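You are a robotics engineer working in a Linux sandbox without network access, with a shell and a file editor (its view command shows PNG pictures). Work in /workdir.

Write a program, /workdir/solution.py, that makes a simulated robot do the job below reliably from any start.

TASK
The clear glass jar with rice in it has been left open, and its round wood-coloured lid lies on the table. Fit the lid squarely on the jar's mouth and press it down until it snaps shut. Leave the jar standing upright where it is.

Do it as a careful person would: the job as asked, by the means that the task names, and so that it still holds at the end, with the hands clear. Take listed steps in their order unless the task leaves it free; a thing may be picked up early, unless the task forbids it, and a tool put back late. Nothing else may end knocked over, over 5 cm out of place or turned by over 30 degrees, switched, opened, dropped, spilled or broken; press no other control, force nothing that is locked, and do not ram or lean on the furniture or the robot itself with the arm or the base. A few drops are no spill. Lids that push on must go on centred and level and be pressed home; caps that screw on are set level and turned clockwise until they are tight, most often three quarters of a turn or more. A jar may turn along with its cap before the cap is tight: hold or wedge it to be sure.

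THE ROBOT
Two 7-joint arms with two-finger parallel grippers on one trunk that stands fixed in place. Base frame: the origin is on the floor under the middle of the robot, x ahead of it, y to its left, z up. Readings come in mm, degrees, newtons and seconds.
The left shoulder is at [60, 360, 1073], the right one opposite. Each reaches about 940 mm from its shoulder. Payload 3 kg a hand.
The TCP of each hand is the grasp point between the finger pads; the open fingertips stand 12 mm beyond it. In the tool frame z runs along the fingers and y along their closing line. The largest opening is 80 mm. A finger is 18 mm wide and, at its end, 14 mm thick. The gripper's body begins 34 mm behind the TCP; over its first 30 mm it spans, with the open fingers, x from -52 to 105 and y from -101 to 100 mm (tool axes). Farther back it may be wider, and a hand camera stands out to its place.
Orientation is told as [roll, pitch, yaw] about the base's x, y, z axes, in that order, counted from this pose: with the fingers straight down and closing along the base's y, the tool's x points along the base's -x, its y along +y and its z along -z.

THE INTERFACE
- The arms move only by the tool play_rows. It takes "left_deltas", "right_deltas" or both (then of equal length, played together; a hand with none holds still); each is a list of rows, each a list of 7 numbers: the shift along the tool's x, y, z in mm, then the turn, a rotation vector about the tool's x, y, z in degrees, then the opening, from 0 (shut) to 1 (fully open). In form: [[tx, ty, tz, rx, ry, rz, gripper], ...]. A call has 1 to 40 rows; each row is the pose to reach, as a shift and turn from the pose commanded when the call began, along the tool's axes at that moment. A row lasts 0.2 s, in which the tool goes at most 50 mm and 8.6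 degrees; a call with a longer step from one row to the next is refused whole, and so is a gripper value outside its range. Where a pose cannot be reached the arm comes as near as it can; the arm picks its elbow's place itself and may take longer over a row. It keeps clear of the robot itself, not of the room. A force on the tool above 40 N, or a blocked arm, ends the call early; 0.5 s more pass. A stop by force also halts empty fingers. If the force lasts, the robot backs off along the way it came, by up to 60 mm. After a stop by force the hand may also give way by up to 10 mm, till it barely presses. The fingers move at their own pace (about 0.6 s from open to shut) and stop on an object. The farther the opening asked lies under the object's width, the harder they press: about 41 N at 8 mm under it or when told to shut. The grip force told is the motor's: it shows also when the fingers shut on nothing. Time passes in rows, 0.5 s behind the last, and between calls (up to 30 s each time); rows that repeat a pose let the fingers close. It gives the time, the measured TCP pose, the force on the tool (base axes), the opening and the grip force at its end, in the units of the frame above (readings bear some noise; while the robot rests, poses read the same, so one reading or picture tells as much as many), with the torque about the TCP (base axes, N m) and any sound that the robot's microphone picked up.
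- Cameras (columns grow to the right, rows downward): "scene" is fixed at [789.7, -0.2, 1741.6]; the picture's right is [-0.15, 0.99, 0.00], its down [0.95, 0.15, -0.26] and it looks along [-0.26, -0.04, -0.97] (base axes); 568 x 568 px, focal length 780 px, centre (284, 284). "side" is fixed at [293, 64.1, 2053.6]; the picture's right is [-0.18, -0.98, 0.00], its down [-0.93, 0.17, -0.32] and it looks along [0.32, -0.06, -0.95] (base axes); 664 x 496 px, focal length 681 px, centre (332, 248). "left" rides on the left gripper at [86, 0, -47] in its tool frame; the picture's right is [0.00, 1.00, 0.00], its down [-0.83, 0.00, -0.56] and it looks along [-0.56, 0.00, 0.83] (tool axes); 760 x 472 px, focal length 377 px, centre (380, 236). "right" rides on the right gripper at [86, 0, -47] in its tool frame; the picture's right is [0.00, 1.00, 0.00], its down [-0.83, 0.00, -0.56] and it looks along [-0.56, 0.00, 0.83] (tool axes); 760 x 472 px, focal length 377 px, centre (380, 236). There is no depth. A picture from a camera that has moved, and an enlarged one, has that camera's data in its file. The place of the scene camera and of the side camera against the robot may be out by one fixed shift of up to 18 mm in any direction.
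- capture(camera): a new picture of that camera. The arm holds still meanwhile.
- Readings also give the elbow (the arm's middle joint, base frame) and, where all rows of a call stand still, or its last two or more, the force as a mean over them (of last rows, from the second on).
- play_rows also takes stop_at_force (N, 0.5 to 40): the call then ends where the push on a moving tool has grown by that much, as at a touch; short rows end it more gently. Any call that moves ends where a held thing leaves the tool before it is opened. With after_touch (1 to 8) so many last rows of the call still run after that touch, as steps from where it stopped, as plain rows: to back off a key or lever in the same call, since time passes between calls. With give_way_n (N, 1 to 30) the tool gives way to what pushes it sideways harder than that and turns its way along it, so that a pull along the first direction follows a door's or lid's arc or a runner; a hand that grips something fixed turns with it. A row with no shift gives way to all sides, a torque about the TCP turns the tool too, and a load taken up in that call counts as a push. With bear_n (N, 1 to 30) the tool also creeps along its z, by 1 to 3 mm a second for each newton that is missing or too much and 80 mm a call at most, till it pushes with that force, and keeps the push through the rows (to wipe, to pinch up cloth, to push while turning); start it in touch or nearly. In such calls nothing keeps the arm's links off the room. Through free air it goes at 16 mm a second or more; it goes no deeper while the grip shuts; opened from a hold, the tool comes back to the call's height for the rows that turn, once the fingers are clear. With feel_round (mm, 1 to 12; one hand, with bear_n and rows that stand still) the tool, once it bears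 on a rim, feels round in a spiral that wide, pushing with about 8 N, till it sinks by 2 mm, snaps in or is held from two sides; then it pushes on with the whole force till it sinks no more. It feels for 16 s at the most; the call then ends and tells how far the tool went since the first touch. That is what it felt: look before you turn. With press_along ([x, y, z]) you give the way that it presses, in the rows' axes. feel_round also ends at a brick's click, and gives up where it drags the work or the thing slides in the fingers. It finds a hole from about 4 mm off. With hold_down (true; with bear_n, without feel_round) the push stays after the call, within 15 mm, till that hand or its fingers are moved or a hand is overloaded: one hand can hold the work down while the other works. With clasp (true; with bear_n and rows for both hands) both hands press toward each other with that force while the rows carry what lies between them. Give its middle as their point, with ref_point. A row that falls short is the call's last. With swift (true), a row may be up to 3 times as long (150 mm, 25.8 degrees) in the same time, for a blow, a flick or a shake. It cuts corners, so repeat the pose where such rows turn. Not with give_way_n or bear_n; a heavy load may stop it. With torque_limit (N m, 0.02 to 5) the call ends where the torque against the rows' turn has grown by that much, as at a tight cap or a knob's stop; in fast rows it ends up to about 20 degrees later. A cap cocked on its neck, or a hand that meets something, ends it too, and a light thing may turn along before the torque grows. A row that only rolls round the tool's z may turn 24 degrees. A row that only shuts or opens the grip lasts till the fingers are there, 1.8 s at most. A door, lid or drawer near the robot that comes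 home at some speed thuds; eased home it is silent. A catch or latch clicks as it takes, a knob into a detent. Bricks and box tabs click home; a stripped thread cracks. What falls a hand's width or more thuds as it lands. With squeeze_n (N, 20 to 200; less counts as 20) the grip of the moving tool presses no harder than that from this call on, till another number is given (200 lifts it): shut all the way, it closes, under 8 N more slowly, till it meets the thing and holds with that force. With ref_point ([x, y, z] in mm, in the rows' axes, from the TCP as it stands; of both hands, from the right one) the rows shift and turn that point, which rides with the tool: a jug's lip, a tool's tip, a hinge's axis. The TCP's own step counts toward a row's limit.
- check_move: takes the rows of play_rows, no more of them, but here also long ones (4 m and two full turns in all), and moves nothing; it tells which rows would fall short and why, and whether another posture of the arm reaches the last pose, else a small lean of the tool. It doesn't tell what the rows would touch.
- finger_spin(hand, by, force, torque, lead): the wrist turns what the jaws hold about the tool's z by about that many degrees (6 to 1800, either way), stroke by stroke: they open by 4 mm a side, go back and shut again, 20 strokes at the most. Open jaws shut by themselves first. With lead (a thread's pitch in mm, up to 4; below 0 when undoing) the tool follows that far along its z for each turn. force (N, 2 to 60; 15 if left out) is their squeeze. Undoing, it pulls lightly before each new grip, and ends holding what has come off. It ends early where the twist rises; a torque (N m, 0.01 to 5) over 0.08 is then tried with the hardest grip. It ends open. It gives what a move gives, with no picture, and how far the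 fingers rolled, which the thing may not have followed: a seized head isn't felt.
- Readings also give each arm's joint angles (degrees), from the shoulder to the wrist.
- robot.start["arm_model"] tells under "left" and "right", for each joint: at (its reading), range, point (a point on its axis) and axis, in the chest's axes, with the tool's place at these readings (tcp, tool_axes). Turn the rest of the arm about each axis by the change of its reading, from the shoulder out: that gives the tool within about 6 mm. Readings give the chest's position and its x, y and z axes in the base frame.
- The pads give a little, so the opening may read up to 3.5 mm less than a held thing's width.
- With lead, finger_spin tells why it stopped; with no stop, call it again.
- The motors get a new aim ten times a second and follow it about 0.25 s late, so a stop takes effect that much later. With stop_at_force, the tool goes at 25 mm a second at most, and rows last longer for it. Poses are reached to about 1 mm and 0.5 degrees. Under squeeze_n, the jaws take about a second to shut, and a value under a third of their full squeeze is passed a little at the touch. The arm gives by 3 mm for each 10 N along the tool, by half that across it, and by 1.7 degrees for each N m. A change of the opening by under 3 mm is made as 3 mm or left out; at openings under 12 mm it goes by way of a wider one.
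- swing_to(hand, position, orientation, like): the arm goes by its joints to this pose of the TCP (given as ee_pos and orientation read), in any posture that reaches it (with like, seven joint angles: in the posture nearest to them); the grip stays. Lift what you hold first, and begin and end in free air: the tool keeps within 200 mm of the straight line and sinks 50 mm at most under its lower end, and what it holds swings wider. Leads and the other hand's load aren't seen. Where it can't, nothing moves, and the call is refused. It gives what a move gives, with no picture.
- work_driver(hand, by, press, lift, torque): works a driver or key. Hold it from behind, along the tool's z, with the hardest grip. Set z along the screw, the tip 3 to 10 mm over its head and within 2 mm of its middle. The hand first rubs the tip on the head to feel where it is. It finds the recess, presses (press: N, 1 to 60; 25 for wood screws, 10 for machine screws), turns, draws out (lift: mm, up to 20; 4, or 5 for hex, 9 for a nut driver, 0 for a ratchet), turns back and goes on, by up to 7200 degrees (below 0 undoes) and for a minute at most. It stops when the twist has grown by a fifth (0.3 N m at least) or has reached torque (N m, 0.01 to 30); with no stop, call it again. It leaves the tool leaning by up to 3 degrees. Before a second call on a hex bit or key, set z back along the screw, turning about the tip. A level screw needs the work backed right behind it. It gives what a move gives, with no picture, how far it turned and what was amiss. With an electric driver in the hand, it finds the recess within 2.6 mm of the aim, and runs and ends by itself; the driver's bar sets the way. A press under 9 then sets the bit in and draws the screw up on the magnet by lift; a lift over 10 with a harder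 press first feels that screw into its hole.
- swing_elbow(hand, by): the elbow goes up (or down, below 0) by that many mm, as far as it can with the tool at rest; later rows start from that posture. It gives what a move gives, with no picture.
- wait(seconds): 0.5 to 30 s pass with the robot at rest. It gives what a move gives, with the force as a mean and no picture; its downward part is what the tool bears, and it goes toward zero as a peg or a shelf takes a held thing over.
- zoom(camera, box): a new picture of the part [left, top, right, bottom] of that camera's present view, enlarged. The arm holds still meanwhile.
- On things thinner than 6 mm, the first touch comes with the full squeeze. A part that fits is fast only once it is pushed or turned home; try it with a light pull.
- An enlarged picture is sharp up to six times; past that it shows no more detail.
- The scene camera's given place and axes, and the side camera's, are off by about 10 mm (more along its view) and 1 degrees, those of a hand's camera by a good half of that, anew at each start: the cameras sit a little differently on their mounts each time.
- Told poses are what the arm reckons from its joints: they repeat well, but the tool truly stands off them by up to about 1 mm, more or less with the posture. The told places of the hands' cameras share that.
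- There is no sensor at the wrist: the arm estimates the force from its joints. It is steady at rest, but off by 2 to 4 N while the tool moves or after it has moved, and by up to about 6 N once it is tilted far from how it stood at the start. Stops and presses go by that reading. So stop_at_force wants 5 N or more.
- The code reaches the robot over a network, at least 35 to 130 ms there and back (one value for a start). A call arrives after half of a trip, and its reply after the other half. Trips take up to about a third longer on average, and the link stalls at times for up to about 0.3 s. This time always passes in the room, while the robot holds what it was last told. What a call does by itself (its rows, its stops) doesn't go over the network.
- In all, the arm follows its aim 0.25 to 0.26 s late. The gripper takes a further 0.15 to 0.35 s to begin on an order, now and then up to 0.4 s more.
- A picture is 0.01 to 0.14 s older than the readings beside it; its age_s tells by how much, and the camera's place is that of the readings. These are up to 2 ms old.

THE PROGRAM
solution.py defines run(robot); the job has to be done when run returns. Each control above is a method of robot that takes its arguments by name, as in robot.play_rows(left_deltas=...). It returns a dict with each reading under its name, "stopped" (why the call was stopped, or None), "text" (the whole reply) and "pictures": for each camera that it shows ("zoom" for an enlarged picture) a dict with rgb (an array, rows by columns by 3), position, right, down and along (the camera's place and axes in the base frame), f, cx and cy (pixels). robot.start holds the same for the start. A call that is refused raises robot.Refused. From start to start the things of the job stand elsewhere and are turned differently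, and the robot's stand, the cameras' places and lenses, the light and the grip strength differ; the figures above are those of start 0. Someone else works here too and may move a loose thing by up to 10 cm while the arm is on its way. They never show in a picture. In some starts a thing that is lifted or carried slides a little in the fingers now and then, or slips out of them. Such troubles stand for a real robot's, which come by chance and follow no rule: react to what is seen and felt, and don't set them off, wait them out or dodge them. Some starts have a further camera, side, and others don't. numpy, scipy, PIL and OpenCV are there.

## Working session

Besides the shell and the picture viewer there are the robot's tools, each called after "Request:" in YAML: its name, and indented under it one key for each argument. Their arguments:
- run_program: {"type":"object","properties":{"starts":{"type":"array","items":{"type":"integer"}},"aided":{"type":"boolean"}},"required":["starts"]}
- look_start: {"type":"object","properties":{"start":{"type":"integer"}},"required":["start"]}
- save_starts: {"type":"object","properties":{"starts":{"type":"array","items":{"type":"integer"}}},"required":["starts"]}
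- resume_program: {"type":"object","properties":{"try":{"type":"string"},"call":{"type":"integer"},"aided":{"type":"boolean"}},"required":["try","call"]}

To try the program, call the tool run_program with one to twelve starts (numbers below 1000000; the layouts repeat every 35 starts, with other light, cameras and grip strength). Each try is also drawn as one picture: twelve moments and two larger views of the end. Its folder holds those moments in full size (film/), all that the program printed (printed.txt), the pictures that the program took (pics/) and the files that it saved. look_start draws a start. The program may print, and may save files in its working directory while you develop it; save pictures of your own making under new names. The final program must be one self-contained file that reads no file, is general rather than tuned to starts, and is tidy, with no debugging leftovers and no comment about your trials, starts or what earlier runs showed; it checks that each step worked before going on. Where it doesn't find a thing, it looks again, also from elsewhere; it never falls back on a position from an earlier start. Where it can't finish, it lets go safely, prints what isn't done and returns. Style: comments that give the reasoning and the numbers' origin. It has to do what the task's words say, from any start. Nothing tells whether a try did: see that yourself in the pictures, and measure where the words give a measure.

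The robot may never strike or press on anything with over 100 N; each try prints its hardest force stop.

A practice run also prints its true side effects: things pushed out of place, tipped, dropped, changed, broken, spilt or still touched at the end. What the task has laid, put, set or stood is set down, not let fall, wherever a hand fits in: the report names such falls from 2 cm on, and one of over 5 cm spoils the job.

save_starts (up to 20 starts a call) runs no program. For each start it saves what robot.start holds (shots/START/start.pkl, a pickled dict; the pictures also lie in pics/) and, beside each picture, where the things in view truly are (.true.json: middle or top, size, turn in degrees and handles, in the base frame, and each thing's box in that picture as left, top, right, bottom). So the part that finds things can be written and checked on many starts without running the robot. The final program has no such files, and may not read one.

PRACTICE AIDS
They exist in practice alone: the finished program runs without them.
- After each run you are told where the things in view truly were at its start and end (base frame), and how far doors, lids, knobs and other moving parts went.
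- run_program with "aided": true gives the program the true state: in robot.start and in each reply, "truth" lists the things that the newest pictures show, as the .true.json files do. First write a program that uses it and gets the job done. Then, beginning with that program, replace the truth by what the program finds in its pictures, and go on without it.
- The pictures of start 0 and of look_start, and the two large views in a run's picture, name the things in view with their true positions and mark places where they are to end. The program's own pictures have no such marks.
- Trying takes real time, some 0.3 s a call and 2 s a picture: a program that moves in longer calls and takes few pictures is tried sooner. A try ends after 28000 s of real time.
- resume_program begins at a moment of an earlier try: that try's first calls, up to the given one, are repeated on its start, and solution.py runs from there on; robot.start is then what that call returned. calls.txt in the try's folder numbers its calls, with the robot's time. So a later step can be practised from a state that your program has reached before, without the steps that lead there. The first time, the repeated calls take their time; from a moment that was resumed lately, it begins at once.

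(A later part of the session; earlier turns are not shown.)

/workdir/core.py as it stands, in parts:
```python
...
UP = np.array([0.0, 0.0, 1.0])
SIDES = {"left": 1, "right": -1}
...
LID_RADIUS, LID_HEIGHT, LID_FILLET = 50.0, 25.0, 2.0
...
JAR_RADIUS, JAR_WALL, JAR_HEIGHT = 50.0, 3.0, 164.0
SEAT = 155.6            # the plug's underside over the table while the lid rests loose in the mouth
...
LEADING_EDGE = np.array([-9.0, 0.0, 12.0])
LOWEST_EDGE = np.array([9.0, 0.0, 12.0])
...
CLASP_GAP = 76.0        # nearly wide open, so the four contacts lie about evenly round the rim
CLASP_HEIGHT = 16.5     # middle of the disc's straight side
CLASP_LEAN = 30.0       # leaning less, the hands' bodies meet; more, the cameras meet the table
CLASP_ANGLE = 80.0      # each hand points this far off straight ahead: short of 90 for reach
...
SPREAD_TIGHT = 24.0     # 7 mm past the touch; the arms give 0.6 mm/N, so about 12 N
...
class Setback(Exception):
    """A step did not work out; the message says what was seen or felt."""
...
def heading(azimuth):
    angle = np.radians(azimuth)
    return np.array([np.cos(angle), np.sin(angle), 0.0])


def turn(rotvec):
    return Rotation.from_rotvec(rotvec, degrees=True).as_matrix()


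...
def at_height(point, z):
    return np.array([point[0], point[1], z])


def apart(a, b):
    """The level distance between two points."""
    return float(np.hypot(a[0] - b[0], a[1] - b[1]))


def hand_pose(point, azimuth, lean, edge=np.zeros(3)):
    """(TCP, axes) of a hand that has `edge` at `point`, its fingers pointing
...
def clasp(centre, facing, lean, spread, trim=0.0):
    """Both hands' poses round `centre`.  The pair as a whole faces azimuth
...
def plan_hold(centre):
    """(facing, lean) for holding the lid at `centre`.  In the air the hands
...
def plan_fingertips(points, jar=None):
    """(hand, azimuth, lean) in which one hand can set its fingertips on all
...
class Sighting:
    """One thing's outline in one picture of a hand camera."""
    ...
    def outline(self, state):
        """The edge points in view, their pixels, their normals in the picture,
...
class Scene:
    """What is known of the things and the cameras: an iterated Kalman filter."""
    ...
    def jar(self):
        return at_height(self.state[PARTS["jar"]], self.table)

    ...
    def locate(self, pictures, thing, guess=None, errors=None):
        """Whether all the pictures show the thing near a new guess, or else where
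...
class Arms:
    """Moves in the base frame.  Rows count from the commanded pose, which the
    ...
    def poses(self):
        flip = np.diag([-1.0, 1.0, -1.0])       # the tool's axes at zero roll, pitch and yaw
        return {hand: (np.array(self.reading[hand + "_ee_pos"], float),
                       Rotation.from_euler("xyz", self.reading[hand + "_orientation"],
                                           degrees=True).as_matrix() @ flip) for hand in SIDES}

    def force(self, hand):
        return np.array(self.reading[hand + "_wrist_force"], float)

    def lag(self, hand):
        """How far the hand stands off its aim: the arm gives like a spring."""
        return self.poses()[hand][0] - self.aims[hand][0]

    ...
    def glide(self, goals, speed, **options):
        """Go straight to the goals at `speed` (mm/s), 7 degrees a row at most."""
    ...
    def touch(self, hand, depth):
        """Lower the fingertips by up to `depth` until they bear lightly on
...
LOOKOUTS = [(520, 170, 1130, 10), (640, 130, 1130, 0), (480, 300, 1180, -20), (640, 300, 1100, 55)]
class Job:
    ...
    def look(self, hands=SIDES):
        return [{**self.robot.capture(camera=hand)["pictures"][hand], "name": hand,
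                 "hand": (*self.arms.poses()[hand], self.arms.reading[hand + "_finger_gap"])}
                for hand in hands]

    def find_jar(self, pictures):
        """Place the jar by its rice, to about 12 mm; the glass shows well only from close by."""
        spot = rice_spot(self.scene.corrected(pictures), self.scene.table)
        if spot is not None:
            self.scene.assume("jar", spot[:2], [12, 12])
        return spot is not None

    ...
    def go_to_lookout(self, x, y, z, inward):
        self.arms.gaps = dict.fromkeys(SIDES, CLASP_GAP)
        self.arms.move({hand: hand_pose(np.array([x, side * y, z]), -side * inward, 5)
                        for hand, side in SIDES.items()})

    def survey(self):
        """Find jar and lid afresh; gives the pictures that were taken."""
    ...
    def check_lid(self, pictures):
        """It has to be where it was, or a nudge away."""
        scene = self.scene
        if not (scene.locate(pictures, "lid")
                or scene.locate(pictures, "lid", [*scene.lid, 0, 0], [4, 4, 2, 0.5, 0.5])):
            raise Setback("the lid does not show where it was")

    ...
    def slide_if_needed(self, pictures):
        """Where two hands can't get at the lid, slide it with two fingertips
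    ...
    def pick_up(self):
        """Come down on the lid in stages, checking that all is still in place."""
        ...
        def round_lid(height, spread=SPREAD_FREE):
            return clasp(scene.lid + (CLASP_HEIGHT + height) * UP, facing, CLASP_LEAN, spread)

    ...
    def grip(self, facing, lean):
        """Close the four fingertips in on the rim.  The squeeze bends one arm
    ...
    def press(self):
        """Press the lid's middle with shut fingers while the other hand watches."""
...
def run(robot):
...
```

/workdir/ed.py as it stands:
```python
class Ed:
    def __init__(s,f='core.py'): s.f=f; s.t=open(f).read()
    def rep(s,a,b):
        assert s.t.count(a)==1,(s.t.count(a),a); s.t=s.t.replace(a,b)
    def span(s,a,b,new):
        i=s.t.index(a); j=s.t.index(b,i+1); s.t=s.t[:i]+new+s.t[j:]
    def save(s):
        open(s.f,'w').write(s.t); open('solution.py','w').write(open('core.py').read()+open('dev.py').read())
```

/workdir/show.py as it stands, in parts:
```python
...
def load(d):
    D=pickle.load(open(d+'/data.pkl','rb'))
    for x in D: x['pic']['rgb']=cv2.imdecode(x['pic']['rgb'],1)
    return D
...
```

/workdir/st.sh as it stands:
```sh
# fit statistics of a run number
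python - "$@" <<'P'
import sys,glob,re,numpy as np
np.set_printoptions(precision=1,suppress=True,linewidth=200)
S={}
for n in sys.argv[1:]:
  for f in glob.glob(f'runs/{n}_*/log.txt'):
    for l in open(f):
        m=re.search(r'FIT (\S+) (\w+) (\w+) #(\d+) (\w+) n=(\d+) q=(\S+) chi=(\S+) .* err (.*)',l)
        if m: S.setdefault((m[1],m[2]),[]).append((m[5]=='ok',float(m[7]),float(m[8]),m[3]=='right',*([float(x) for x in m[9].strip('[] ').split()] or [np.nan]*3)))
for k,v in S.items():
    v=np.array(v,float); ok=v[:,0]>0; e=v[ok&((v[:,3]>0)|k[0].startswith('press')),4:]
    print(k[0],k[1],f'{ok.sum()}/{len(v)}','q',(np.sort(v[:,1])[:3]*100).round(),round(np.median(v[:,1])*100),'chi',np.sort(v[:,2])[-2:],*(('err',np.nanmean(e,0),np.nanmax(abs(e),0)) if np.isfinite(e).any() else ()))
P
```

```bash
cd /workdir && cp core.py core_v1.py && cat > e1.py <<'E'
from ed import Ed
e = Ed()
e.rep('''def shifted(poses, shift):
    return {hand: (tcp + shift, axes) for hand, (tcp, axes) in poses.items()}
''', '''def inward(axes):
    """The level direction in which a leaning hand points."""
    return np.cross(axes[:, 1], UP)


def hold_of(poses):
    """[x, y, z, facing, lean, trim] of the tight clasp that is nearest to the poses."""
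    holds = {}
    for hand, (tcp, axes) in poses.items():
        azimuth = np.degrees(np.arctan2(inward(axes)[1], inward(axes)[0]))
        holds[hand] = np.r_[tcp + axes @ LEADING_EDGE + SPREAD_TIGHT * inward(axes),
                            azimuth + SIDES[hand] * CLASP_ANGLE, np.degrees(np.arccos(-axes[2, 2]))]
    return np.r_[holds["left"] + holds["right"], holds["left"][2] - holds["right"][2]] / 2


def shifted(poses, shift):
    return {hand: (tcp + shift, axes) for hand, (tcp, axes) in poses.items()}


def tilted(poses, pivot, rotvec):
    return {hand: (pivot + turn(rotvec) @ (tcp - pivot), turn(rotvec) @ axes)
            for hand, (tcp, axes) in poses.items()}
''')
e.rep('''    def row(self, hand, pose):''', '''    def lost_touch(self):
        """Whether the last call ended because a hand no longer felt the lid in its grip."""
        return "left the tool" in str(self.reading["stopped"])

    def row(self, hand, pose):''')
e.rep('''    def move(self, goals, speed=170, **options):''', '''    def insist(self, goals, speed):
        """Glide to the goals, also where fingertips part from the lid on the way."""
        for _ in range(4):
            if self.glide(goals, speed):
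                return
            if not self.lost_touch():
                break
        raise Setback("a hand was stopped at the lid")

    def move(self, goals, speed=170, **options):''')
e.span('class Job:', '    # ---- looking', '''class Job:
    """The steps of the job, each with its check."""

    def __init__(self, robot):
        self.robot, self.arms, self.scene = robot, Arms(robot), Scene()
        self.clasping = False
        self.taken_from = None                  # the hold in which the lid left the table
        self.room = lambda point: np.inf        # see room_on_table; no limit until it is mapped

    @property
    def hold(self):
        return hold_of(self.arms.aims)

    def attempt(self):
        """Look afresh with empty hands and go on from there; True once the jar is shut."""
        self.withdraw()
        pictures = self.survey()
        if not self.scene.lid_is_up:
            if self.slide_if_needed(pictures):
                return False
            self.pick_up()
            self.put_on_jar()
        for _ in range(3):
            if self.lies_square() and self.press():
                return True
            self.take_off_jar()
            self.put_on_jar()
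        raise Setback("the lid keeps lying askew on the jar")

''')
e.rep('''    def look(self, hands=SIDES):
''', '''    def look(self, hands=SIDES):
        """The hands' pictures, each with where its own fingers were."""
''')
e.rep('''    def go_to_lookout(self, x, y, z, inward):
        self.arms.gaps = dict.fromkeys(SIDES, CLASP_GAP)
        self.arms.move({hand: hand_pose(np.array([x, side * y, z]), -side * inward, 5)''',
'''    def go_to_lookout(self, x, y, z, toe_in):
        self.arms.gaps = dict.fromkeys(SIDES, CLASP_GAP)
        self.arms.move({hand: hand_pose(np.array([x, side * y, z]), -side * toe_in, 5)''')
e.rep('''        slid = arms.glide(shifted({hand: arms.aims[hand]}, shift - UP), 25, stop_at_force=15)
        if not slid:
''', '''        if not arms.glide(shifted({hand: arms.aims[hand]}, shift - UP), 25, stop_at_force=20):
''')
e.rep('''        self.grip(facing, CLASP_LEAN)
        self.taken_from = self.hold
''', '''        self.grip(round_lid(0, SPREAD_TIGHT))
        self.taken_from = self.hold
''')
e.span('    def grip(self, facing, lean):', '        tips = np.array([', '''    def grip(self, poses, speed=15):
        """Close the four fingertips in on the rim.  The squeeze bends one arm
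        up and the other down, which would tilt the lid; that is trimmed out."""
        arms, self.clasping = self.arms, True
        arms.insist(poses, speed)
        trim = (arms.lag("right")[2] - arms.lag("left")[2]) / 2
        arms.insist({hand: (tcp + SIDES[hand] * trim * UP, axes)
                     for hand, (tcp, axes) in poses.items()}, speed)
        if self.felt_lid() is None:
            raise Setback("the lid is not felt between the fingertips")

    def felt_lid(self):
        """The lid's place and tilt by the four fingertips, or None unless they lie on
        a circle of its size: with nothing between them theirs would be 4 mm smaller."""
        if not self.clasping:
            return None
''')
e.span('    # ---- carrying it and setting it in', '    # ---- pressing it home', '''    # ---- carrying it and setting it in

    def carry(self, centre, facing, lean, trim=0.0, **options):
        """Move the clasp as a whole, by some 9 mm and 2 degrees a row, easing
        in and out so as not to jerk the lid."""
        for _ in range(4):
            start = self.hold
            change = np.r_[centre, facing, lean, trim] - start
            rows = 2 + int(max(np.linalg.norm(change[:3]) / 9, *abs(change[3:]) / 2))
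            parts = np.arange(1, rows + 1) / rows
            holds = start + np.outer(parts - 0.1 * np.sin(2 * np.pi * parts), change)
            path = [clasp(hold[:3], hold[3], hold[4], SPREAD_TIGHT, hold[5]) for hold in holds]
            if not self.arms.play(path, **options):
                self.catch()
            elif self.felt_lid() is None:
                raise Setback("the lid has left the fingertips")
            else:
                return
        raise Setback("the lid keeps slipping")

    def lift_to(self, height):
        self.carry(at_height(self.hold, height), *self.hold[3:])

    def catch(self):
        """A stop leaves the arms slack, so squeeze again at once and see how the lid
        sits.  Its side ends 6.5 mm above the contacts: after a slide of 4 mm it
        had better be taken anew, unless it is over the mouth already."""
        slipped, hold, scene = self.arms.lost_touch(), self.hold, self.scene
        self.grip(clasp(hold[:3], hold[3], hold[4], SPREAD_TIGHT), 60)
        if not slipped:
            raise Setback("a hand was stopped while carrying the lid")
        self.see_held_lid(self.look())
        sunk = self.felt_lid()[2] - scene.lid[2]
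        print(f"The grip slipped and was renewed; the lid sits {sunk:.0f} mm lower in it.")
        if sunk > 4 and apart(scene.lid, scene.jar) > 10:
            raise Setback("the lid has slid too far to be carried on")

    def see_held_lid(self, pictures):
        """It may have slid or tilted between the fingertips, so the pictures decide."""
        felt = self.felt_lid()
        if felt is None or not self.scene.locate(pictures, "lid", felt, [0.6, 0.6, 3, 4, 4]):
            raise Setback("the lid does not show between the fingertips")

    def put_on_jar(self):
        """Bring the held lid to the jar and set it in, following the jar if it is moved."""
        for _ in range(3):
            if self.bring_to_jar() and self.set_in():
                return
            print("The jar does not show where it was; looking for it.")
            self.seek_jar()
        raise Setback("the jar does not show under the lid")

    def bring_to_jar(self):
        """Stop 60 mm short of the jar or past it, whichever keeps the lid over
        the table: straight above it the two cameras face each other and would
        leave the jar's place between them open.  True if the jar shows."""
        scene = self.scene
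        above = scene.jar + (JAR_HEIGHT + 55) * UP
        if self.hold[2] < above[2]:
            self.lift_to(above[2])
        short, past = (above + way * heading(plan_hold(above)[0]) for way in (-60, 60))
        stop = past if self.room(short) < LID_RADIUS and plan_hold(past)[1] <= 45 else short
        facing, lean = plan_hold(stop)
        # The cameras hang 2 mm lower for each further degree of lean, and pass over the jar.
        self.carry(stop + 2 * max(lean - 40, 0) * UP, facing, lean)
        pictures = self.look()
        self.see_held_lid(pictures)
        return scene.locate(pictures, "jar", scene.jar[:2], [12, 12])

    def seek_jar(self):
        """Look for the jar with the lid in hand.  The cameras then look
        sideways, so do it from high up on one side and then on the other."""
        height, was = self.scene.table + 280, self.scene.jar
        self.lift_to(height)
        for y in sorted((-150, 150), key=lambda y: -abs(y - was[1])):
            centre = np.array([min(was[0], 700), y, height])
            self.carry(centre, *plan_hold(centre))
            if self.find_jar(self.look()):
                return

    def steer_lid(self, goal):
        """Move both hands as one body so that the lid, as last seen, comes
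        level at `goal`.  False if it slipped on the way."""
        lid, arms = self.scene.lid, self.arms
        done = arms.glide(shifted(tilted(arms.aims, lid, -self.scene.lid_tilt), goal - lid), 15)
        if not done:
            self.catch()
        return done

    def set_in(self):
        """Centre and level the lid over the mouth, lower it onto its seat and
        let go.  False, with the lid still held, if the jar is not there."""
        scene = self.scene
        over = scene.jar + (JAR_HEIGHT + 18 + CLASP_HEIGHT) * UP
        self.carry(over, *plan_hold(over))
        self.arms.snapped = False
        # The seal has 1 mm of play in the mouth; the plug's edge leads it in from 2 mm.
        for play in (1, 1, 1, 1.3, 1.6, 2, 2):
            pictures = self.look()
            self.see_held_lid(pictures)
            if not scene.locate(pictures, "jar"):
                return False
            if apart(scene.lid, scene.jar) > play or np.linalg.norm(scene.lid_tilt) > 1.5 * play:
                self.steer_lid(scene.jar + (JAR_HEIGHT + 6) * UP)
            elif self.steer_lid(scene.jar + SEAT * UP):
                break
        else:
            raise Setback("the lid could not be centred over the mouth")
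        pictures = self.look()
        self.see_held_lid(pictures)
        if not scene.locate(pictures, "jar", scene.lid[:2], [2, 2]):
            return False
        self.let_go()
        return True

    def let_go(self):
        """Relax the arms where they stand, so that they drag nothing, then part them."""
        standing, self.clasping = self.arms.poses(), False
        self.arms.glide(standing, 10)
        self.arms.insist({hand: (tcp - 14 * inward(axes), axes)
                          for hand, (tcp, axes) in standing.items()}, 20)

    def look_at_mouth(self):
        """Find the lid on the jar from close by on both sides; hands that are
        elsewhere come down there from above."""
        scene, arms = self.scene, self.arms
        centre = at_height(scene.lid, scene.table + SEAT + CLASP_HEIGHT + 10)
        beside = clasp(centre, *plan_hold(centre), 70)
        if any(np.linalg.norm(arms.aims[hand][0] - beside[hand][0]) > 60 for hand in SIDES):
            self.withdraw()
            arms.gaps = dict.fromkeys(SIDES, CLASP_GAP)
            arms.move(clasp(centre + 70 * UP, *plan_hold(centre), 100))
        arms.move(beside, 80)
        pictures = self.look()
        if not any(scene.locate(pictures, "lid", [*scene.lid, 0, 0], errors)
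                   for errors in ([4, 4, 3, 4, 4], [7, 7, 4, 9, 9])):
            raise Setback("the lid does not show on the jar")

    def lies_square(self):
        """With one edge of its plug up on the rim, the lid would be at least
        4 mm high and 5 degrees off level."""
        self.look_at_mouth()
        scene = self.scene
        return scene.lid[2] < scene.table + SEAT + 2.5 and np.linalg.norm(scene.lid_tilt) < 2.5

    def take_off_jar(self):
        """Clasp the lid as it lies on the jar, lift it off and level it."""
        print("The lid lies askew on the jar; taking it up again.")
        self.look_at_mouth()
        scene, arms = self.scene, self.arms
        centre = scene.lid + CLASP_HEIGHT * UP
        wide, tight = (tilted(clasp(centre, *plan_hold(centre), spread), scene.lid, scene.lid_tilt)
                       for spread in (60, SPREAD_TIGHT))
        arms.move(wide, 40)
        self.grip(tight)
        if not arms.glide(shifted(arms.aims, 25 * UP), 15):
            self.catch()
        self.see_held_lid(self.look())
        self.steer_lid(scene.lid)

''')
e.span('    def press(self):', '        # Each 3 mm add about 5 N.', '''    def press(self):
        """Press the lid's middle with shut fingers while the other hand watches.
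        False, without pressing, if the first touch finds the lid off its seat."""
        scene, arms = self.scene, self.arms
        top = scene.lid + LID_HEIGHT * UP
        how = plan_fingertips([top])
        if how is None:
            raise Setback("the lid on the jar is out of reach")
        hand, azimuth, lean = how
        watcher, = set(SIDES) - {hand}
        arms.move(clasp(top + 40 * UP, *plan_hold(top), 110))
        view = -60 * SIDES[watcher]
        arms.move({watcher: hand_pose(top + 25 * UP - 160 * heading(view), view, 40)})
        arms.gaps[hand] = 0.0
        arms.move({hand: hand_pose(top + 40 * UP, azimuth, lean, LOWEST_EDGE)})
        arms.move({hand: hand_pose(top + 10 * UP, azimuth, lean, LOWEST_EDGE)}, 50)
        self.check_lid(self.look([watcher]))
        unloaded = arms.force(hand)
        felt = arms.touch(hand, 18) - LID_HEIGHT
        if not arms.snapped and felt > scene.table + SEAT + 4:
            return False

''')
e.span('        if (not scene.locate(self.look([watcher]), "lid", [*scene.lid, 0, 0], [2, 2, 2, 2, 2])', 'def run(robot):', '''        if (not scene.locate(self.look([watcher]), "lid", [*scene.lid, 0, 0], [2, 2, 2, 2, 2])
                or scene.lid[2] > felt + 1.5 or np.linalg.norm(scene.lid_tilt) > 2.5):
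            raise Setback("the lid does not show level and home after the snap")
        return True

    # ---- leaving

    def put_back(self):
        """Set the held lid down where it was taken from, going over the jar's top."""
        place, posture = self.taken_from[:3], self.taken_from[3:]
        if apart(self.hold, place) > 15:
            height = self.scene.table + 260
            self.lift_to(height)
            self.carry(at_height(place, height), *posture)
        # A lid that has slid meets the table up to 10 mm early; the arms' give takes that up.
        self.carry(place + 12 * UP, *posture, stop_at_force=15)
        self.carry(place, *posture)

    def withdraw(self):
        """Free the hands, and lift them straight up until all of them is over the jar's top."""
        if self.felt_lid() is not None and self.taken_from is not None:
            self.put_back()
        if self.clasping:
            self.let_go()
        clear = self.scene.table + 280
        low = {hand: (at_height(tcp, clear), axes)
               for hand, (tcp, axes) in self.arms.aims.items() if tcp[2] < clear}
        if low:
            self.arms.move(low, 120)

    def leave(self):
        """End with empty hands well away."""
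        self.withdraw()
        self.go_to_lookout(*LOOKOUTS[0])
        return True


def persevere(robot, step, times):
    """Repeat a step until it tells that it is done, so many times at most."""
    for _ in range(times):
        try:
            if step():
                return True
        except (Setback, robot.Refused) as setback:
            print(f"Setback: {setback}.")
    return False


''')
e.t = e.t[:e.t.index('def run(robot):')] + '''def run(robot):
    job = Job(robot)
    shut = persevere(robot, job.attempt, 12)
    if not persevere(robot, job.leave, 3):
        print("Not done: the hands could not be drawn back.")
    print("The lid has snapped shut on the jar." if shut else "Not done: the jar is not shut.")
'''
e.save()
E
python e1.py && python -c "import solution" && grep -n "inward" core.py
```

```text
96:def inward(axes):
105:        azimuth = np.degrees(np.arctan2(inward(axes)[1], inward(axes)[0]))
106:        holds[hand] = np.r_[tcp + axes @ LEADING_EDGE + SPREAD_TIGHT * inward(axes),
678:# they point inward.  The first sees the whole strip of table within reach, the
679:# others look closer, further out to the sides, and from the sides inward.
978:        self.arms.insist({hand: (tcp - 14 * inward(axes), axes)
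```

Request:
run_program:
  starts: [111,105,103]
  aided: true

```text
start 111: the program ran to its end; ended at 76 s after 60 calls; force stops 0; side effects: none; picture: runs/017_start111/film.png
truly, at the start (base frame, mm): glass storage jar middle [689.0, 140.0, 882.0], turned 19.0 degrees; lid middle [700.0, -120.0, 813.0], turned -90.0 degrees
truly, at the end (base frame, mm): glass storage jar middle [689.0, 140.0, 882.0], turned 19.0 degrees; lid middle [689.0, 140.0, 968.0], turned -113.0 degrees
The lid has snapped shut on the jar.

start 105: the program ran to its end; ended at 77 s after 60 calls; force stops 0; side effects: none; picture: runs/017_start105/film.png
truly, at the start (base frame, mm): glass storage jar middle [724.0, 122.0, 882.0], turned 71.0 degrees; lid middle [750.0, -170.0, 813.0], turned -90.0 degrees
truly, at the end (base frame, mm): glass storage jar middle [724.0, 122.0, 882.0], turned 71.0 degrees; lid middle [724.0, 122.0, 968.0], turned -116.0 degrees
The lid has snapped shut on the jar.

start 103: the program ran to its end; ended at 76 s after 61 calls; force stops 0; side effects: none; picture: runs/017_start103/film.png
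truly, at the start (base frame, mm): glass storage jar middle [795.0, 128.0, 882.0], turned -159.0 degrees; lid middle [750.0, -170.0, 813.0], turned -90.0 degrees
truly, at the end (base frame, mm): glass storage jar middle [795.0, 128.0, 882.0], turned -159.0 degrees; lid middle [795.0, 128.0, 968.0], turned -138.0 degrees
The lid has snapped shut on the jar.
```

```bash
cd /workdir && sed -n '/pick_up\/grip/,$p' runs/017_start111/log.txt | cut -c1-215 | head -48; head -c 1500 runs/013_start105/calls.txt | head -3; ls runs/017_start111
```

```text
 26.9 pick_up/grip l [677.7 -86.8 823.2] e[-1.4  3.3 -0.1] F[-7.2  9.1  1.9] g76.6 r [ 717.5 -163.3  824. ] e[ 4.6 -6.9  0.7] F[ 5.9 -8.7 -1.9] g77.0 
 27.6 pick_up/grip l [677.7 -86.8 823.2] e[-1.4  3.3 -0.5] F[-7.3  9.3  1.7] g76.6 r [ 717.5 -163.2  824. ] e[ 4.6 -6.8  1.1] F[ 6.1 -8.8 -1.5] g77.0 
      LOOK pick_up gla[689,140,882]t0 lid[705,-121,813]t1 felt [ 705.  -121.8  801.1   -0.6   -0.4] table 800.9
      FIT pick_up/see_held_lid lid right #10 ok n=2 q=0.94 chi=0.9 [ 705.1 -121.7  801.3   -0.7   -0.6] err [-0.1 -0.6  0.8]
 33.5 put_on_jar/bring_to_jar/lift_to/carry l [ 677.5  -86.7 1024.7] e[-1.6  3.4 -1.5] F[-7.6 10.1 -0.6] g77.5 r [ 716.2 -162.9 1026.6] e[ 3.3 -6.5  1.2] F[ 9.  -9.5 -0.3] g77.5 
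 40.5 put_on_jar/bring_to_jar/carry l [ 612.7  185.9 1027.3] e[0.1 6.  1.5] F[ 1.2  9.9 -0.7] g77.0 r [ 613.5  100.3 1024.3] e[ 0.9 -5.2 -1.5] F[  0.6 -10.8   0.3] g77.3 
      LOOK put_on_jar/bring_to_jar gla[689,140,882]t0 lid[621,144,1012]t4 felt [ 621.1  143.8 1003.4    2.9   -0.2] table 800.9
      FIT put_on_jar/bring_to_jar/see_held_lid lid right #12 ok n=2 q=0.94 chi=1.4 [ 621.3  143.7 1000.8    3.7    0.4] err [ 0.4 -1.1  1.2]
      FIT put_on_jar/bring_to_jar jar right #12 ok n=2 q=0.94 chi=1.2 [689.5 139.3] err [ 0.5 -0.7  0.9]
 44.0 put_on_jar/set_in/carry l [ 684.1  182.7 1005.9] e[1.2 6.2 0.6] F[ 0.9  6.9 -0.9] g77.3 r [ 684.6   97.  1004.4] e[ 1.7 -5.1 -0.9] F[-2.  -8.5 -0.5] g77.3 
      LOOK put_on_jar/set_in gla[689,140,882]t0 lid[692,140,992]t3 felt [692.4 140.2 982.7   1.4  -0.1] table 800.9
      FIT put_on_jar/set_in/see_held_lid lid right #14 ok n=2 q=0.95 chi=1.3 [692.3 140.2 980.2   2.5   0.4] err [ 0.4 -0.4  0.7]
      FIT put_on_jar/set_in jar right #14 ok n=2 q=0.99 chi=0.8 [689.5 139.5] err [ 0.5 -0.5  0.9]
 46.2 put_on_jar/set_in/steer_lid l [680.4 182.3 994.8] e[0.5 5.5 0.4] F[ 0.8  8.8 -1.1] g77.0 r [681.2  96.8 996.5] e[ 1.3 -5.7 -1.1] F[ -2.9 -10.7  -0.4] g77.3 
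      LOOK put_on_jar/set_in gla[689,140,882]t0 lid[689,140,982]t1 felt [689.  139.  973.3  -0.6  -0.6] table 800.9
      FIT put_on_jar/set_in/see_held_lid lid right #16 ok n=2 q=0.95 chi=1.1 [689.  139.  970.7   0.3   0. ] err [ 0.  -1.1  1.2]
      FIT put_on_jar/set_in jar right #16 ok n=2 q=0.97 chi=0.7 [689.5 139.6] err [ 0.5 -0.4  0.9]
 48.5 put_on_jar/set_in/steer_lid l [681.2 183.1 980.3] e[0.9 5.6 0.3] F[-0.8  9.   0.3] g77.0 r [682.   98.  982.5] e[ 1.7 -5.2 -1.2] F[ -1.3 -10.1  -0.1] g77.3 
      LOOK put_on_jar/set_in gla[689,140,882]t0 lid[690,140,969]t0 felt [689.7 139.9 959.   -1.   -0.6] table 800.9
      FIT put_on_jar/set_in/see_held_lid lid right #18 ok n=2 q=0.89 chi=1.1 [689.8 139.8 957.   -0.8  -0.1] err [-0.2 -0.1  0.5]
      FIT put_on_jar/set_in jar right #18 ok n=2 q=0.93 chi=1.0 [689.5 139.8] err [ 0.5 -0.2  0.9]
 50.4 put_on_jar/set_in/let_go l [680.8 183.6 980.3] e[-0.4  0.5  0. ] F[ 0.8  0.  -1.1] g76.6 r [681.5  96.7 981.9] e[-0.5 -1.3 -0.6] F[-1.7 -2.5 -0.6] g76.6 
 51.6 put_on_jar/set_in/let_go l [678.3 191.4 980.4] e[0. 0. 0.] F[ 1.2 -2.4 -1.5] g75.9 r [679.5  89.6 981.3] e[0. 0. 0.] F[-2.1  1.7  0.3] g75.9 {'stopped in row 3 (left hand)': 'the held thing left the tool; the 
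 52.6 put_on_jar/set_in/let_go l [678.6 196.8 980.5] e[ 0.  -0.   0.2] F[ 1.1 -3.  -1.6] g75.9 r [679.3  84.3 982.6] e[-0.2  0.1  0.1] F[-2.6  1.7  0.4] g75.9 
 53.5 lies_square/look_at_mouth l [675.5 223.1 989.7] e[0.2 0.8 0.8] F[ 0.7 -2.2 -1.1] g75.9 r [674.9  57.3 988.6] e[-0.4  0.1 -0.3] F[-1.9  2.1 -1.3] g75.9 
      LOOK lies_square/look_at_mouth gla[689,140,882]t0 lid[689,140,968]t0 felt None table 800.9
      FIT lies_square/look_at_mouth lid right #20 ok n=2 q=0.93 chi=0.9 [689.5 139.3 956.7  -0.2  -0.1] err [ 0.5 -0.7  1.2]
 55.1 press l [ 667.6  261.5 1027.5] e[-0.4  0.3 -0. ] F[ 1.5 -2.3 -1.3] g75.9 r [ 668.3   16.7 1026.6] e[ 0.3 -0.6 -0.9] F[-1.8  1.3 -0.9] g75.9 
 56.5 press r [ 609.9    0.9 1006.5] e[ 0.4  0.2 -0.2] F[-0.1  1.4 -2. ] g75.9 
 59.6 press l [ 698.5  139.9 1034.4] e[-0.   0.6  0.7] F[ 1.5 -1.   0.6] g0.0 
 61.0 press l [ 698.3  139.5 1003.4] e[-0.2  0.2 -0.3] F[ 1.3 -1.6  1.1] g0.0 
      LOOK press gla[689,140,882]t0 lid[689,140,968]t0 felt None table 800.9
      FIT press/check_lid lid right #22 ok n=1 q=0.76 chi=0.7 [689.6 139.2 956.7  -0.2  -0.1] err [ 0.6 -0.7  1.2]
 64.0 press l [698.7 139.3 993.5] e[0. 0. 0.] F[ 2.1 -1.3  1.8] g0.0 {'heard': 'snap', 'stopped in row 10 (left hand)': 'the force on the tool changed by as much as was asked; the commanded p'}
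 64.9 press l [698.7 139.3 993.5] e[0. 0. 3.] F[ 0.9 -0.7  6.1] g0.0 
 65.9 press l [698.8 139.2 993.5] e[ 0.2 -0.3  6. ] F[-0.5 -0.1 11.2] g0.0 
 66.9 press l [698.7 139.2 993.5] e[ 0.4 -0.6  9. ] F[ 0.7  0.2 15.5] g0.0 
 67.8 press l [698.7 139.3 993.5] e[ 0.6 -0.8 12. ] F[ 0.  -1.  20.4] g0.0 
 68.8 press l [698.8 139.2 993.4] e[ 0.9 -1.1 14.9] F[-1.5 -0.5 25.3] g0.0 
 70.2 press l [698.7 139.2 993.5] e[-0.1  0.   0.1] F[ 2.2 -1.3  1.7] g0.0 
 71.5 press l [ 698.3  139.4 1053.7] e[-0.5  0.2  0.3] F[ 1.2 -1.1 -0.1] g0.0 
      LOOK press gla[689,140,882]t0 lid[689,140,968]t0 felt None table 800.9
      FIT press lid right #23 ok n=1 q=0.79 chi=0.6 [689.9 139.3 957.1   0.2  -0.4] err [ 0.8 -0.7  1.6]
 73.3 leave/withdraw l [ 698.5  139.6 1080.6] e[-0.3  0.4 -0.3] F[ 0.9 -1.1  0.5] g0.0 r [ 609.9    1.  1080.9] e[ 0.4  0.3 -0. ] F[-1.5  1.2  0.8] g75.9 
 76.4 leave/go_to_lookout l [ 519.8  170.4 1129.5] e[-0.2  0.4 -0.5] F[ 0.7 -0.9  1.2] g75.7 r [ 521.2 -169.4 1128.8] e[ 1.2  0.6 -1.2] F[-0.8  1.   0.8] g75.9 
1 1.6 s play_rows
2 1.6 s capture
3 1.7 s capture
calls.txt
data.pkl
film
film.png
log.txt
pics
printed.txt
solution.py
```

Request:
run_program:
  starts: [115,116,117,118,119,120,121,122,123,124,125,126]

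```text
start 115: the program ran to its end; ended at 79 s after 73 calls; force stops 0; side effects: none; picture: runs/018_start115/film.png
truly, at the start (base frame, mm): glass storage jar middle [795.0, 19.0, 882.0], turned 112.0 degrees; lid middle [750.0, -120.0, 813.0], turned -90.0 degrees
truly, at the end (base frame, mm): glass storage jar middle [795.0, 19.0, 882.0], turned 112.0 degrees; lid middle [750.0, -120.0, 813.0], turned -90.0 degrees
Setback: the lid does not show where it was.
Setback: the lid does not show where it was.
Setback: the lid does not show where it was.
Setback: the lid does not show where it was.
Setback: the lid does not show where it was.
Setback: the lid does not show where it was.
Setback: the lid does not show where it was.
Setback: the lid does not show where it was.
Setback: the lid does not show where it was.
Setback: the lid does not show where it was.
Setback: the lid does not show where it was.
Setback: the lid does not show where it was.
Not done: the jar is not shut.

start 116: the program ran to its end; ended at 72 s after 59 calls; force stops 0; side effects: none; picture: runs/018_start116/film.png
truly, at the start (base frame, mm): glass storage jar middle [651.0, 180.0, 882.0], turned 123.0 degrees; lid middle [700.0, -70.0, 813.0], turned -90.0 degrees
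truly, at the end (base frame, mm): glass storage jar middle [651.0, 180.0, 882.0], turned 123.0 degrees; lid middle [651.0, 180.0, 968.0], turned -126.0 degrees
The lid has snapped shut on the jar.

start 117: the program ran to its end; ended at 107 s after 71 calls; force stops 0; side effects: none; picture: runs/018_start117/film.png
truly, at the start (base frame, mm): glass storage jar middle [769.0, 10.0, 882.0], turned -67.0 degrees; lid middle [800.0, -170.0, 813.0], turned -90.0 degrees
truly, at the end (base frame, mm): glass storage jar middle [769.0, 10.0, 882.0], turned -66.0 degrees; lid middle [769.0, 10.0, 968.0], turned -137.0 degrees
The lid has snapped shut on the jar.

start 118: the program ran to its end; ended at 96 s after 68 calls; force stops 0; side effects: none; picture: runs/018_start118/film.png
truly, at the start (base frame, mm): glass storage jar middle [625.0, 58.0, 882.0], turned 0.0 degrees; lid middle [700.0, -170.0, 813.0], turned -90.0 degrees
truly, at the end (base frame, mm): glass storage jar middle [625.0, 58.0, 882.0], turned 0.0 degrees; lid middle [625.0, 58.0, 967.0], turned -134.0 degrees
The lid has snapped shut on the jar.

start 119: the program ran to its end; ended at 79 s after 60 calls; force stops 0; side effects: none; picture: runs/018_start119/film.png
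truly, at the start (base frame, mm): glass storage jar middle [705.0, 161.0, 882.0], turned -84.0 degrees; lid middle [700.0, -170.0, 813.0], turned -90.0 degrees; egg middle [899.0, 407.0, 834.0], turned -167.0 degrees
truly, at the end (base frame, mm): glass storage jar middle [705.0, 161.0, 882.0], turned -84.0 degrees; lid middle [705.0, 161.0, 968.0], turned -102.0 degrees
The lid has snapped shut on the jar.

start 120: the program ran to its end; ended at 102 s after 69 calls; force stops 0; side effects: none; picture: runs/018_start120/film.png
truly, at the start (base frame, mm): glass storage jar middle [766.0, 146.0, 882.0], turned 162.0 degrees; lid middle [750.0, -70.0, 813.0], turned -90.0 degrees
truly, at the end (base frame, mm): glass storage jar middle [767.0, 146.0, 882.0], turned 163.0 degrees; lid middle [766.0, 145.0, 968.0], turned -127.0 degrees
The lid has snapped shut on the jar.

start 121: the program ran to its end; ended at 97 s after 71 calls; force stops 0; side effects: none; picture: runs/018_start121/film.png
truly, at the start (base frame, mm): glass storage jar middle [801.0, 33.0, 882.0], turned -32.0 degrees; lid middle [750.0, -170.0, 813.0], turned -90.0 degrees
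truly, at the end (base frame, mm): glass storage jar middle [801.0, 33.0, 882.0], turned -32.0 degrees; lid middle [801.0, 33.0, 968.0], turned -125.0 degrees
The lid has snapped shut on the jar.

start 122: the program ran to its end; ended at 120 s after 79 calls; force stops 0; side effects: none; picture: runs/018_start122/film.png
truly, at the start (base frame, mm): glass storage jar middle [782.0, 149.0, 882.0], turned -120.0 degrees; lid middle [750.0, -70.0, 813.0], turned -90.0 degrees
truly, at the end (base frame, mm): glass storage jar middle [782.0, 149.0, 882.0], turned -120.0 degrees; lid middle [782.0, 149.0, 968.0], turned -125.0 degrees
truly, parts that move: left soft finger tip turns from 0 (shut) to 40 (open) degrees: -0 at the start, -0 to -0 on the way, -0 at the end; left soft finger upper link turns from 0 (shut) to 40 (open) degrees: -0.1 at the start, -0.1 to -0.1 on the way, -0.1 at the end; left soft finger lower link turns from 0 (shut) to 40 (open) degrees: -0.1 at the start, -0.1 to -0.1 on the way, -0.1 at the end
Setback: the lid met something while it was slid.
The lid has snapped shut on the jar.

start 123: the program ran to its end; ended at 75 s after 59 calls; force stops 0; side effects: none; picture: runs/018_start123/film.png
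truly, at the start (base frame, mm): glass storage jar middle [654.0, 173.0, 882.0], turned 20.0 degrees; lid middle [700.0, -120.0, 813.0], turned -90.0 degrees
truly, at the end (base frame, mm): glass storage jar middle [654.0, 173.0, 882.0], turned 20.0 degrees; lid middle [654.0, 173.0, 968.0], turned -123.0 degrees
The lid has snapped shut on the jar.

start 124: the program ran to its end; ended at 74 s after 60 calls; force stops 0; side effects: none; picture: runs/018_start124/film.png
truly, at the start (base frame, mm): glass storage jar middle [797.0, 100.0, 882.0], turned 59.0 degrees; lid middle [750.0, -120.0, 813.0], turned -90.0 degrees
truly, at the end (base frame, mm): glass storage jar middle [797.0, 100.0, 882.0], turned 59.0 degrees; lid middle [797.0, 100.0, 968.0], turned -131.0 degrees
The lid has snapped shut on the jar.

start 125: the program ran to its end; ended at 102 s after 70 calls; force stops 0; side effects: none; picture: runs/018_start125/film.png
truly, at the start (base frame, mm): glass storage jar middle [735.0, -13.0, 882.0], turned 77.0 degrees; lid middle [700.0, -170.0, 813.0], turned -90.0 degrees
truly, at the end (base frame, mm): glass storage jar middle [735.0, -13.0, 882.0], turned 77.0 degrees; lid middle [735.0, -13.0, 968.0], turned -133.0 degrees
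The lid has snapped shut on the jar.

start 126: the program ran to its end; ended at 101 s after 71 calls; force stops 0; side effects: none; picture: runs/018_start126/film.png
truly, at the start (base frame, mm): glass storage jar middle [734.0, 213.0, 882.0], turned 108.0 degrees; lid middle [800.0, -120.0, 813.0], turned -90.0 degrees
truly, at the end (base frame, mm): glass storage jar middle [734.0, 213.0, 882.0], turned 108.0 degrees; lid middle [734.0, 213.0, 968.0], turned -132.0 degrees
The lid has snapped shut on the jar.
```

```bash
cd /workdir && head -14 runs/018_start115/log.txt | cut -c1-200; grep -n "slide" runs/018_start122/log.txt | cut -c1-220; bash st.sh 018; cat refit.py show.py; python show.py runs/018_start115 0 1 2
```

```text
  1.8 survey/go_to_lookout l [ 519.7  170.2 1129.8] e[-0.3  0.2 -0.2] F[-3.   2.4 -1. ] g76.0 r [ 519.6 -170.  1129.9] e[-0.4  0.  -0.1] F[-0.4 -2.8 -0.5] g76.0 
      LOOK survey  felt None table 800.0
      FIT survey/find_lid lid right #0 ok n=2 q=0.87 chi=1.2 [ 751.3 -119.4  797.2    0.1    0.1] err 
  5.0 slide_if_needed r [ 753.3 -117.  1025.5] e[-0.2  0.2 -1.4] F[ 0.9 -2.1  0.1] g76.0 
      LOOK slide_if_needed  felt None table 800.0
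      OUT OF SIGHT slide_if_needed/check_lid lid
      OUT OF SIGHT slide_if_needed/check_lid lid
  6.3 withdraw r [ 753.4 -116.9 1079.4] e[-0.1  0.3 -0.6] F[ 1.  -1.4  0.5] g76.0 
  8.4 survey/go_to_lookout l [ 520.2  170.3 1129.8] e[ 0.2  0.3 -0.2] F[-3.1  2.  -0.2] g76.0 r [ 519.5 -169.9 1129.6] e[-0.5  0.1 -0.4] F[ 1.8 -0.3 -0.7] g76.0 
      LOOK survey  felt None table 800.0
      FIT survey/find_lid lid right #3 ok n=2 q=0.90 chi=1.3 [ 750.3 -118.8  798.7   -0.1    0.2] err 
 11.4 slide_if_needed r [ 752.  -116.2 1029.3] e[-0.5  0.4  0.9] F[1.5 0.7 2.3] g76.0 
      LOOK slide_if_needed  felt None table 800.0
      OUT OF SIGHT slide_if_needed/check_lid lid
4:  4.8 slide_if_needed r [ 754.2  -70.6 1028.5] e[-0.1  0.3  0.1] F[-0.7 -3.1  0.5] g75.9 
5:      LOOK slide_if_needed  felt None table 800.0
6:      FIT slide_if_needed/check_lid lid right #2 ok n=1 q=0.81 chi=1.4 [747.7 -69.4 798.1  -0.1   0.3] err 
7: 12.8 slide_if_needed r [756.1 -71.6 850.6] e[-0.3  0.2  0.5] F[-1.6 -1.3  0.9] g40.0 
8: 15.6 slide_if_needed r [756.6 -71.6 837.7] e[0. 0. 0.] F[-0.4 -3.   0.5] g40.0 {'stopped in row 11 (right hand)': 'the force on the tool changed by as much as was asked; the commanded p'}
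9: 16.5 slide_if_needed r [756.7 -71.5 837.7] e[0.1 0.1 3. ] F[-2.4 -3.8  5.1] g40.2 
10: 18.2 slide_if_needed r [756.7 -86.3 837.9] e[0. 0. 0.] F[-0.5 -4.5  3.3] g40.0 {'stopped in row 6 (right hand)': 'the force on the tool changed by as much as was asked; the commanded p'}
15: 26.4 slide_if_needed r [ 756.3  -84.1 1028.4] e[-0.5 -0.4  0.9] F[-0.4 -1.8  0.2] g75.9 
16:      LOOK slide_if_needed  felt None table 800.0
17:      FIT slide_if_needed/check_lid lid right #5 ok n=1 q=0.89 chi=1.3 [749.9 -84.5 797.6  -0.    0.3] err 
18: 34.3 slide_if_needed r [759.  -84.6 849.4] e[ 0.1 -0.1 -0.2] F[-1.3 -2.1  2. ] g40.0 
19: 37.1 slide_if_needed r [759.1 -84.4 837.8] e[0. 0. 0.] F[ 0.3 -1.9  2.2] g40.0 {'stopped in row 11 (right hand)': 'the force on the tool changed by as much as was asked; the commanded p'}
20: 38.0 slide_if_needed r [759.2 -84.3 837.8] e[0.1 0.1 3. ] F[-1.8 -2.8  7. ] g40.0 
21: 40.0 slide_if_needed r [ 759.8 -112.6  837.9] e[0.7 1.8 4.1] F[1.  2.2 7.8] g40.0 
survey/find_lid lid 31/31 q [75. 77. 78.] 84 chi [1.9 1.9]
slide_if_needed/check_lid lid 8/8 q [77. 81. 83.] 92 chi [1.3 1.4]
pick_up/check_lid lid 44/44 q [69. 78. 79.] 90 chi [2.9 3.4]
pick_up/see_held_lid lid 11/11 q [81. 89. 91.] 92 chi [1.4 1.8]
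put_on_jar/bring_to_jar/see_held_lid lid 11/11 q [88. 89. 89.] 91 chi [1.6 2. ]
put_on_jar/bring_to_jar jar 11/11 q [82. 82. 86.] 95 chi [1.6 1.9]
put_on_jar/set_in/see_held_lid lid 33/33 q [84. 87. 87.] 90 chi [1.5 1.9]
put_on_jar/set_in jar 33/33 q [81. 83. 86.] 94 chi [1.2 1.3]
lies_square/look_at_mouth lid 11/11 q [84. 88. 90.] 91 chi [0.9 1.1]
press/check_lid lid 11/11 q [76. 78. 78.] 84 chi [0.9 0.9]
press lid 11/11 q [77. 79. 82.] 87 chi [1.1 1.4]
import sys
from core import *
from show import load
np.set_printoptions(precision=2,suppress=True,linewidth=200)
ims=[]
for arg in sys.argv[1:]:
    d,i,thing,*fresh=arg.split(':'); i=int(i); D=load('runs/'+d); pics=[D[i]['pic'],D[i+1]['pic']]
    s=Scene(); s.state,s.covariance,s.table=D[i]['state'].copy(),D[i]['cov'].copy(),D[i]['table']
    if fresh: s.assume(thing,eval(fresh[0]),[.6,.6,3,4,4] if thing=='lid' else [12,12])
    for h in SIDES: s.assume(h+' pose',0,POSE_ERROR)
    b=s.state.copy(); print(arg,s.fit(pics,thing))
    for k,p in PARTS.items(): print('  ',k,b[p],'->',(s.state-b)[p])
    for p in pics:
        si=Sighting(p,thing,s.state,s.table); pts,px,n,sc=si.outline(s.state); f,off,_,_=si.match(s.state,.7,s.state)
        c=np.clip(np.rint((px.min(0)+px.max(0))/2).astype(int),[190,90],[570,382]); o=c-[190,90]
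        im=cv2.resize(p['rgb'][o[1]:o[1]+180,o[0]:o[0]+380],None,fx=2,fy=2,interpolation=cv2.INTER_CUBIC); im=(255*(im/255)**.7).astype(np.uint8)
        for u,ok in zip(px,f&(abs(off)<.7)): cv2.circle(im,tuple(np.rint((u-o)*2+.5).astype(int).tolist()),1,(0,255,0) if ok else (255,0,0),-1)
        ims.append(im)
cv2.imwrite('pics/a.png',np.vstack([np.hstack(ims[i:i+2]) for i in range(0,len(ims),2)])[...,::-1])
import pickle,sys,cv2,numpy as np
import core
def load(d):
    D=pickle.load(open(d+'/data.pkl','rb'))
    for x in D: x['pic']['rgb']=cv2.imdecode(x['pic']['rgb'],1)
    return D
if __name__=='__main__':
    D=load(sys.argv[1]); idx=[int(a) for a in sys.argv[2:]]; ims=[]; W=760 if len(idx)<=4 else 506; C=2 if len(idx)<=4 else 3
    for i in idx:
        d=D[i]; im=d['pic']['rgb'].copy()
        im=cv2.resize(im,(W,W*472//760),interpolation=cv2.INTER_AREA); cv2.putText(im,f"{i} {d['tag']} {d['pic']['name']}",(5,18),0,.6,(0,255,0),2); ims.append(im)
    while len(ims)%C: ims.append(ims[0]*0)
    cv2.imwrite('pics/a.png',np.vstack([np.hstack(ims[i:i+C]) for i in range(0,len(ims),C)])[...,::-1])
```

View /workdir/pics/a.png

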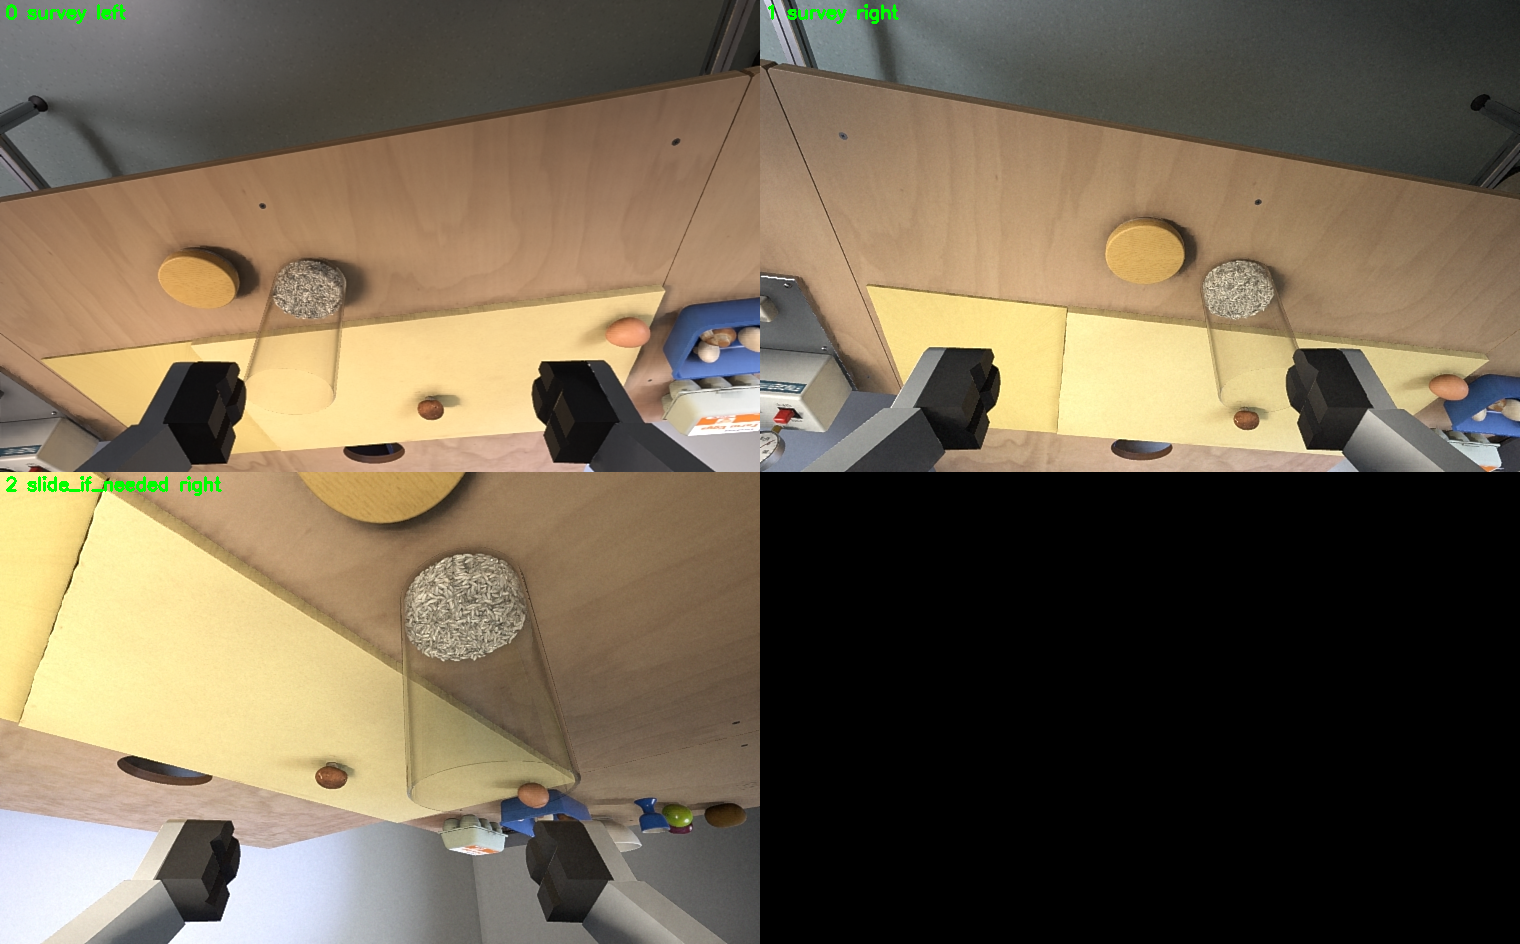

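```bash
cd /workdir && cat > e1.py <<'E'
from ed import Ed
e = Ed()
e.rep('''        arms.move(shifted(on_top, 190 * UP))
        self.check_lid(self.look([hand]))
        arms.gaps[hand] = 40.0
''', '''        # The camera looks past the fingertips, so they have to point at the lid.
        fingers = on_top[hand][1][:, 2]
        arms.move(shifted(on_top, 190 * fingers / fingers[2]))
        self.check_lid(self.look([hand]))
        arms.gaps[hand] = 40.0
        arms.move(shifted(on_top, self.scene.lid - lid + 190 * UP))
''')
e.rep('"the lid met something while it was slid"', '"the hand was stopped while it slid the lid"')
e.save()
E
python e1.py; cat > t9.py <<'E'
import glob,pickle,sys
from core import *
S={}
for d in glob.glob('runs/018_*')+glob.glob('runs/014_*'):
    for x in pickle.load(open(d+'/data.pkl','rb')):
        if x['tag']=='survey' or 'bring' in x['tag'] or 'set_in' in x['tag']: continue
        p=x['pic']; p['rgb']=np.zeros((472,760,3),np.uint8)
        try: n=len(Sighting(p,'lid',x['state'],x['table']).outline(x['state'])[0])
        except OutOfSight: n=0
        S.setdefault((x['tag'],int(round((p['hand'][0][2]-x['state'][2])/40))*40),[]).append(n)
for k,v in sorted(S.items()): print(k,sorted(v)[:6],np.median(v))
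E
python t9.py
```

```text
('lies_square', 40) [133, 135, 136, 136, 136, 136] 137.0
('lies_square/look_at_mouth', 40) [130, 130, 131, 132, 132, 132] 135.5
('pick_up', 0) [116, 118, 121] 118.0
('pick_up', 40) [63, 64, 65, 66, 68, 68] 114.0
('pick_up', 120) [88, 90, 90, 104, 104, 104] 104.0
('pick_up', 200) [60, 60, 60, 61, 61, 61] 64.0
('press', 40) [138, 138, 139, 139, 139, 140] 142.0
('slide_if_needed', 240) [0, 0, 0, 0, 0, 0] 62.0
```

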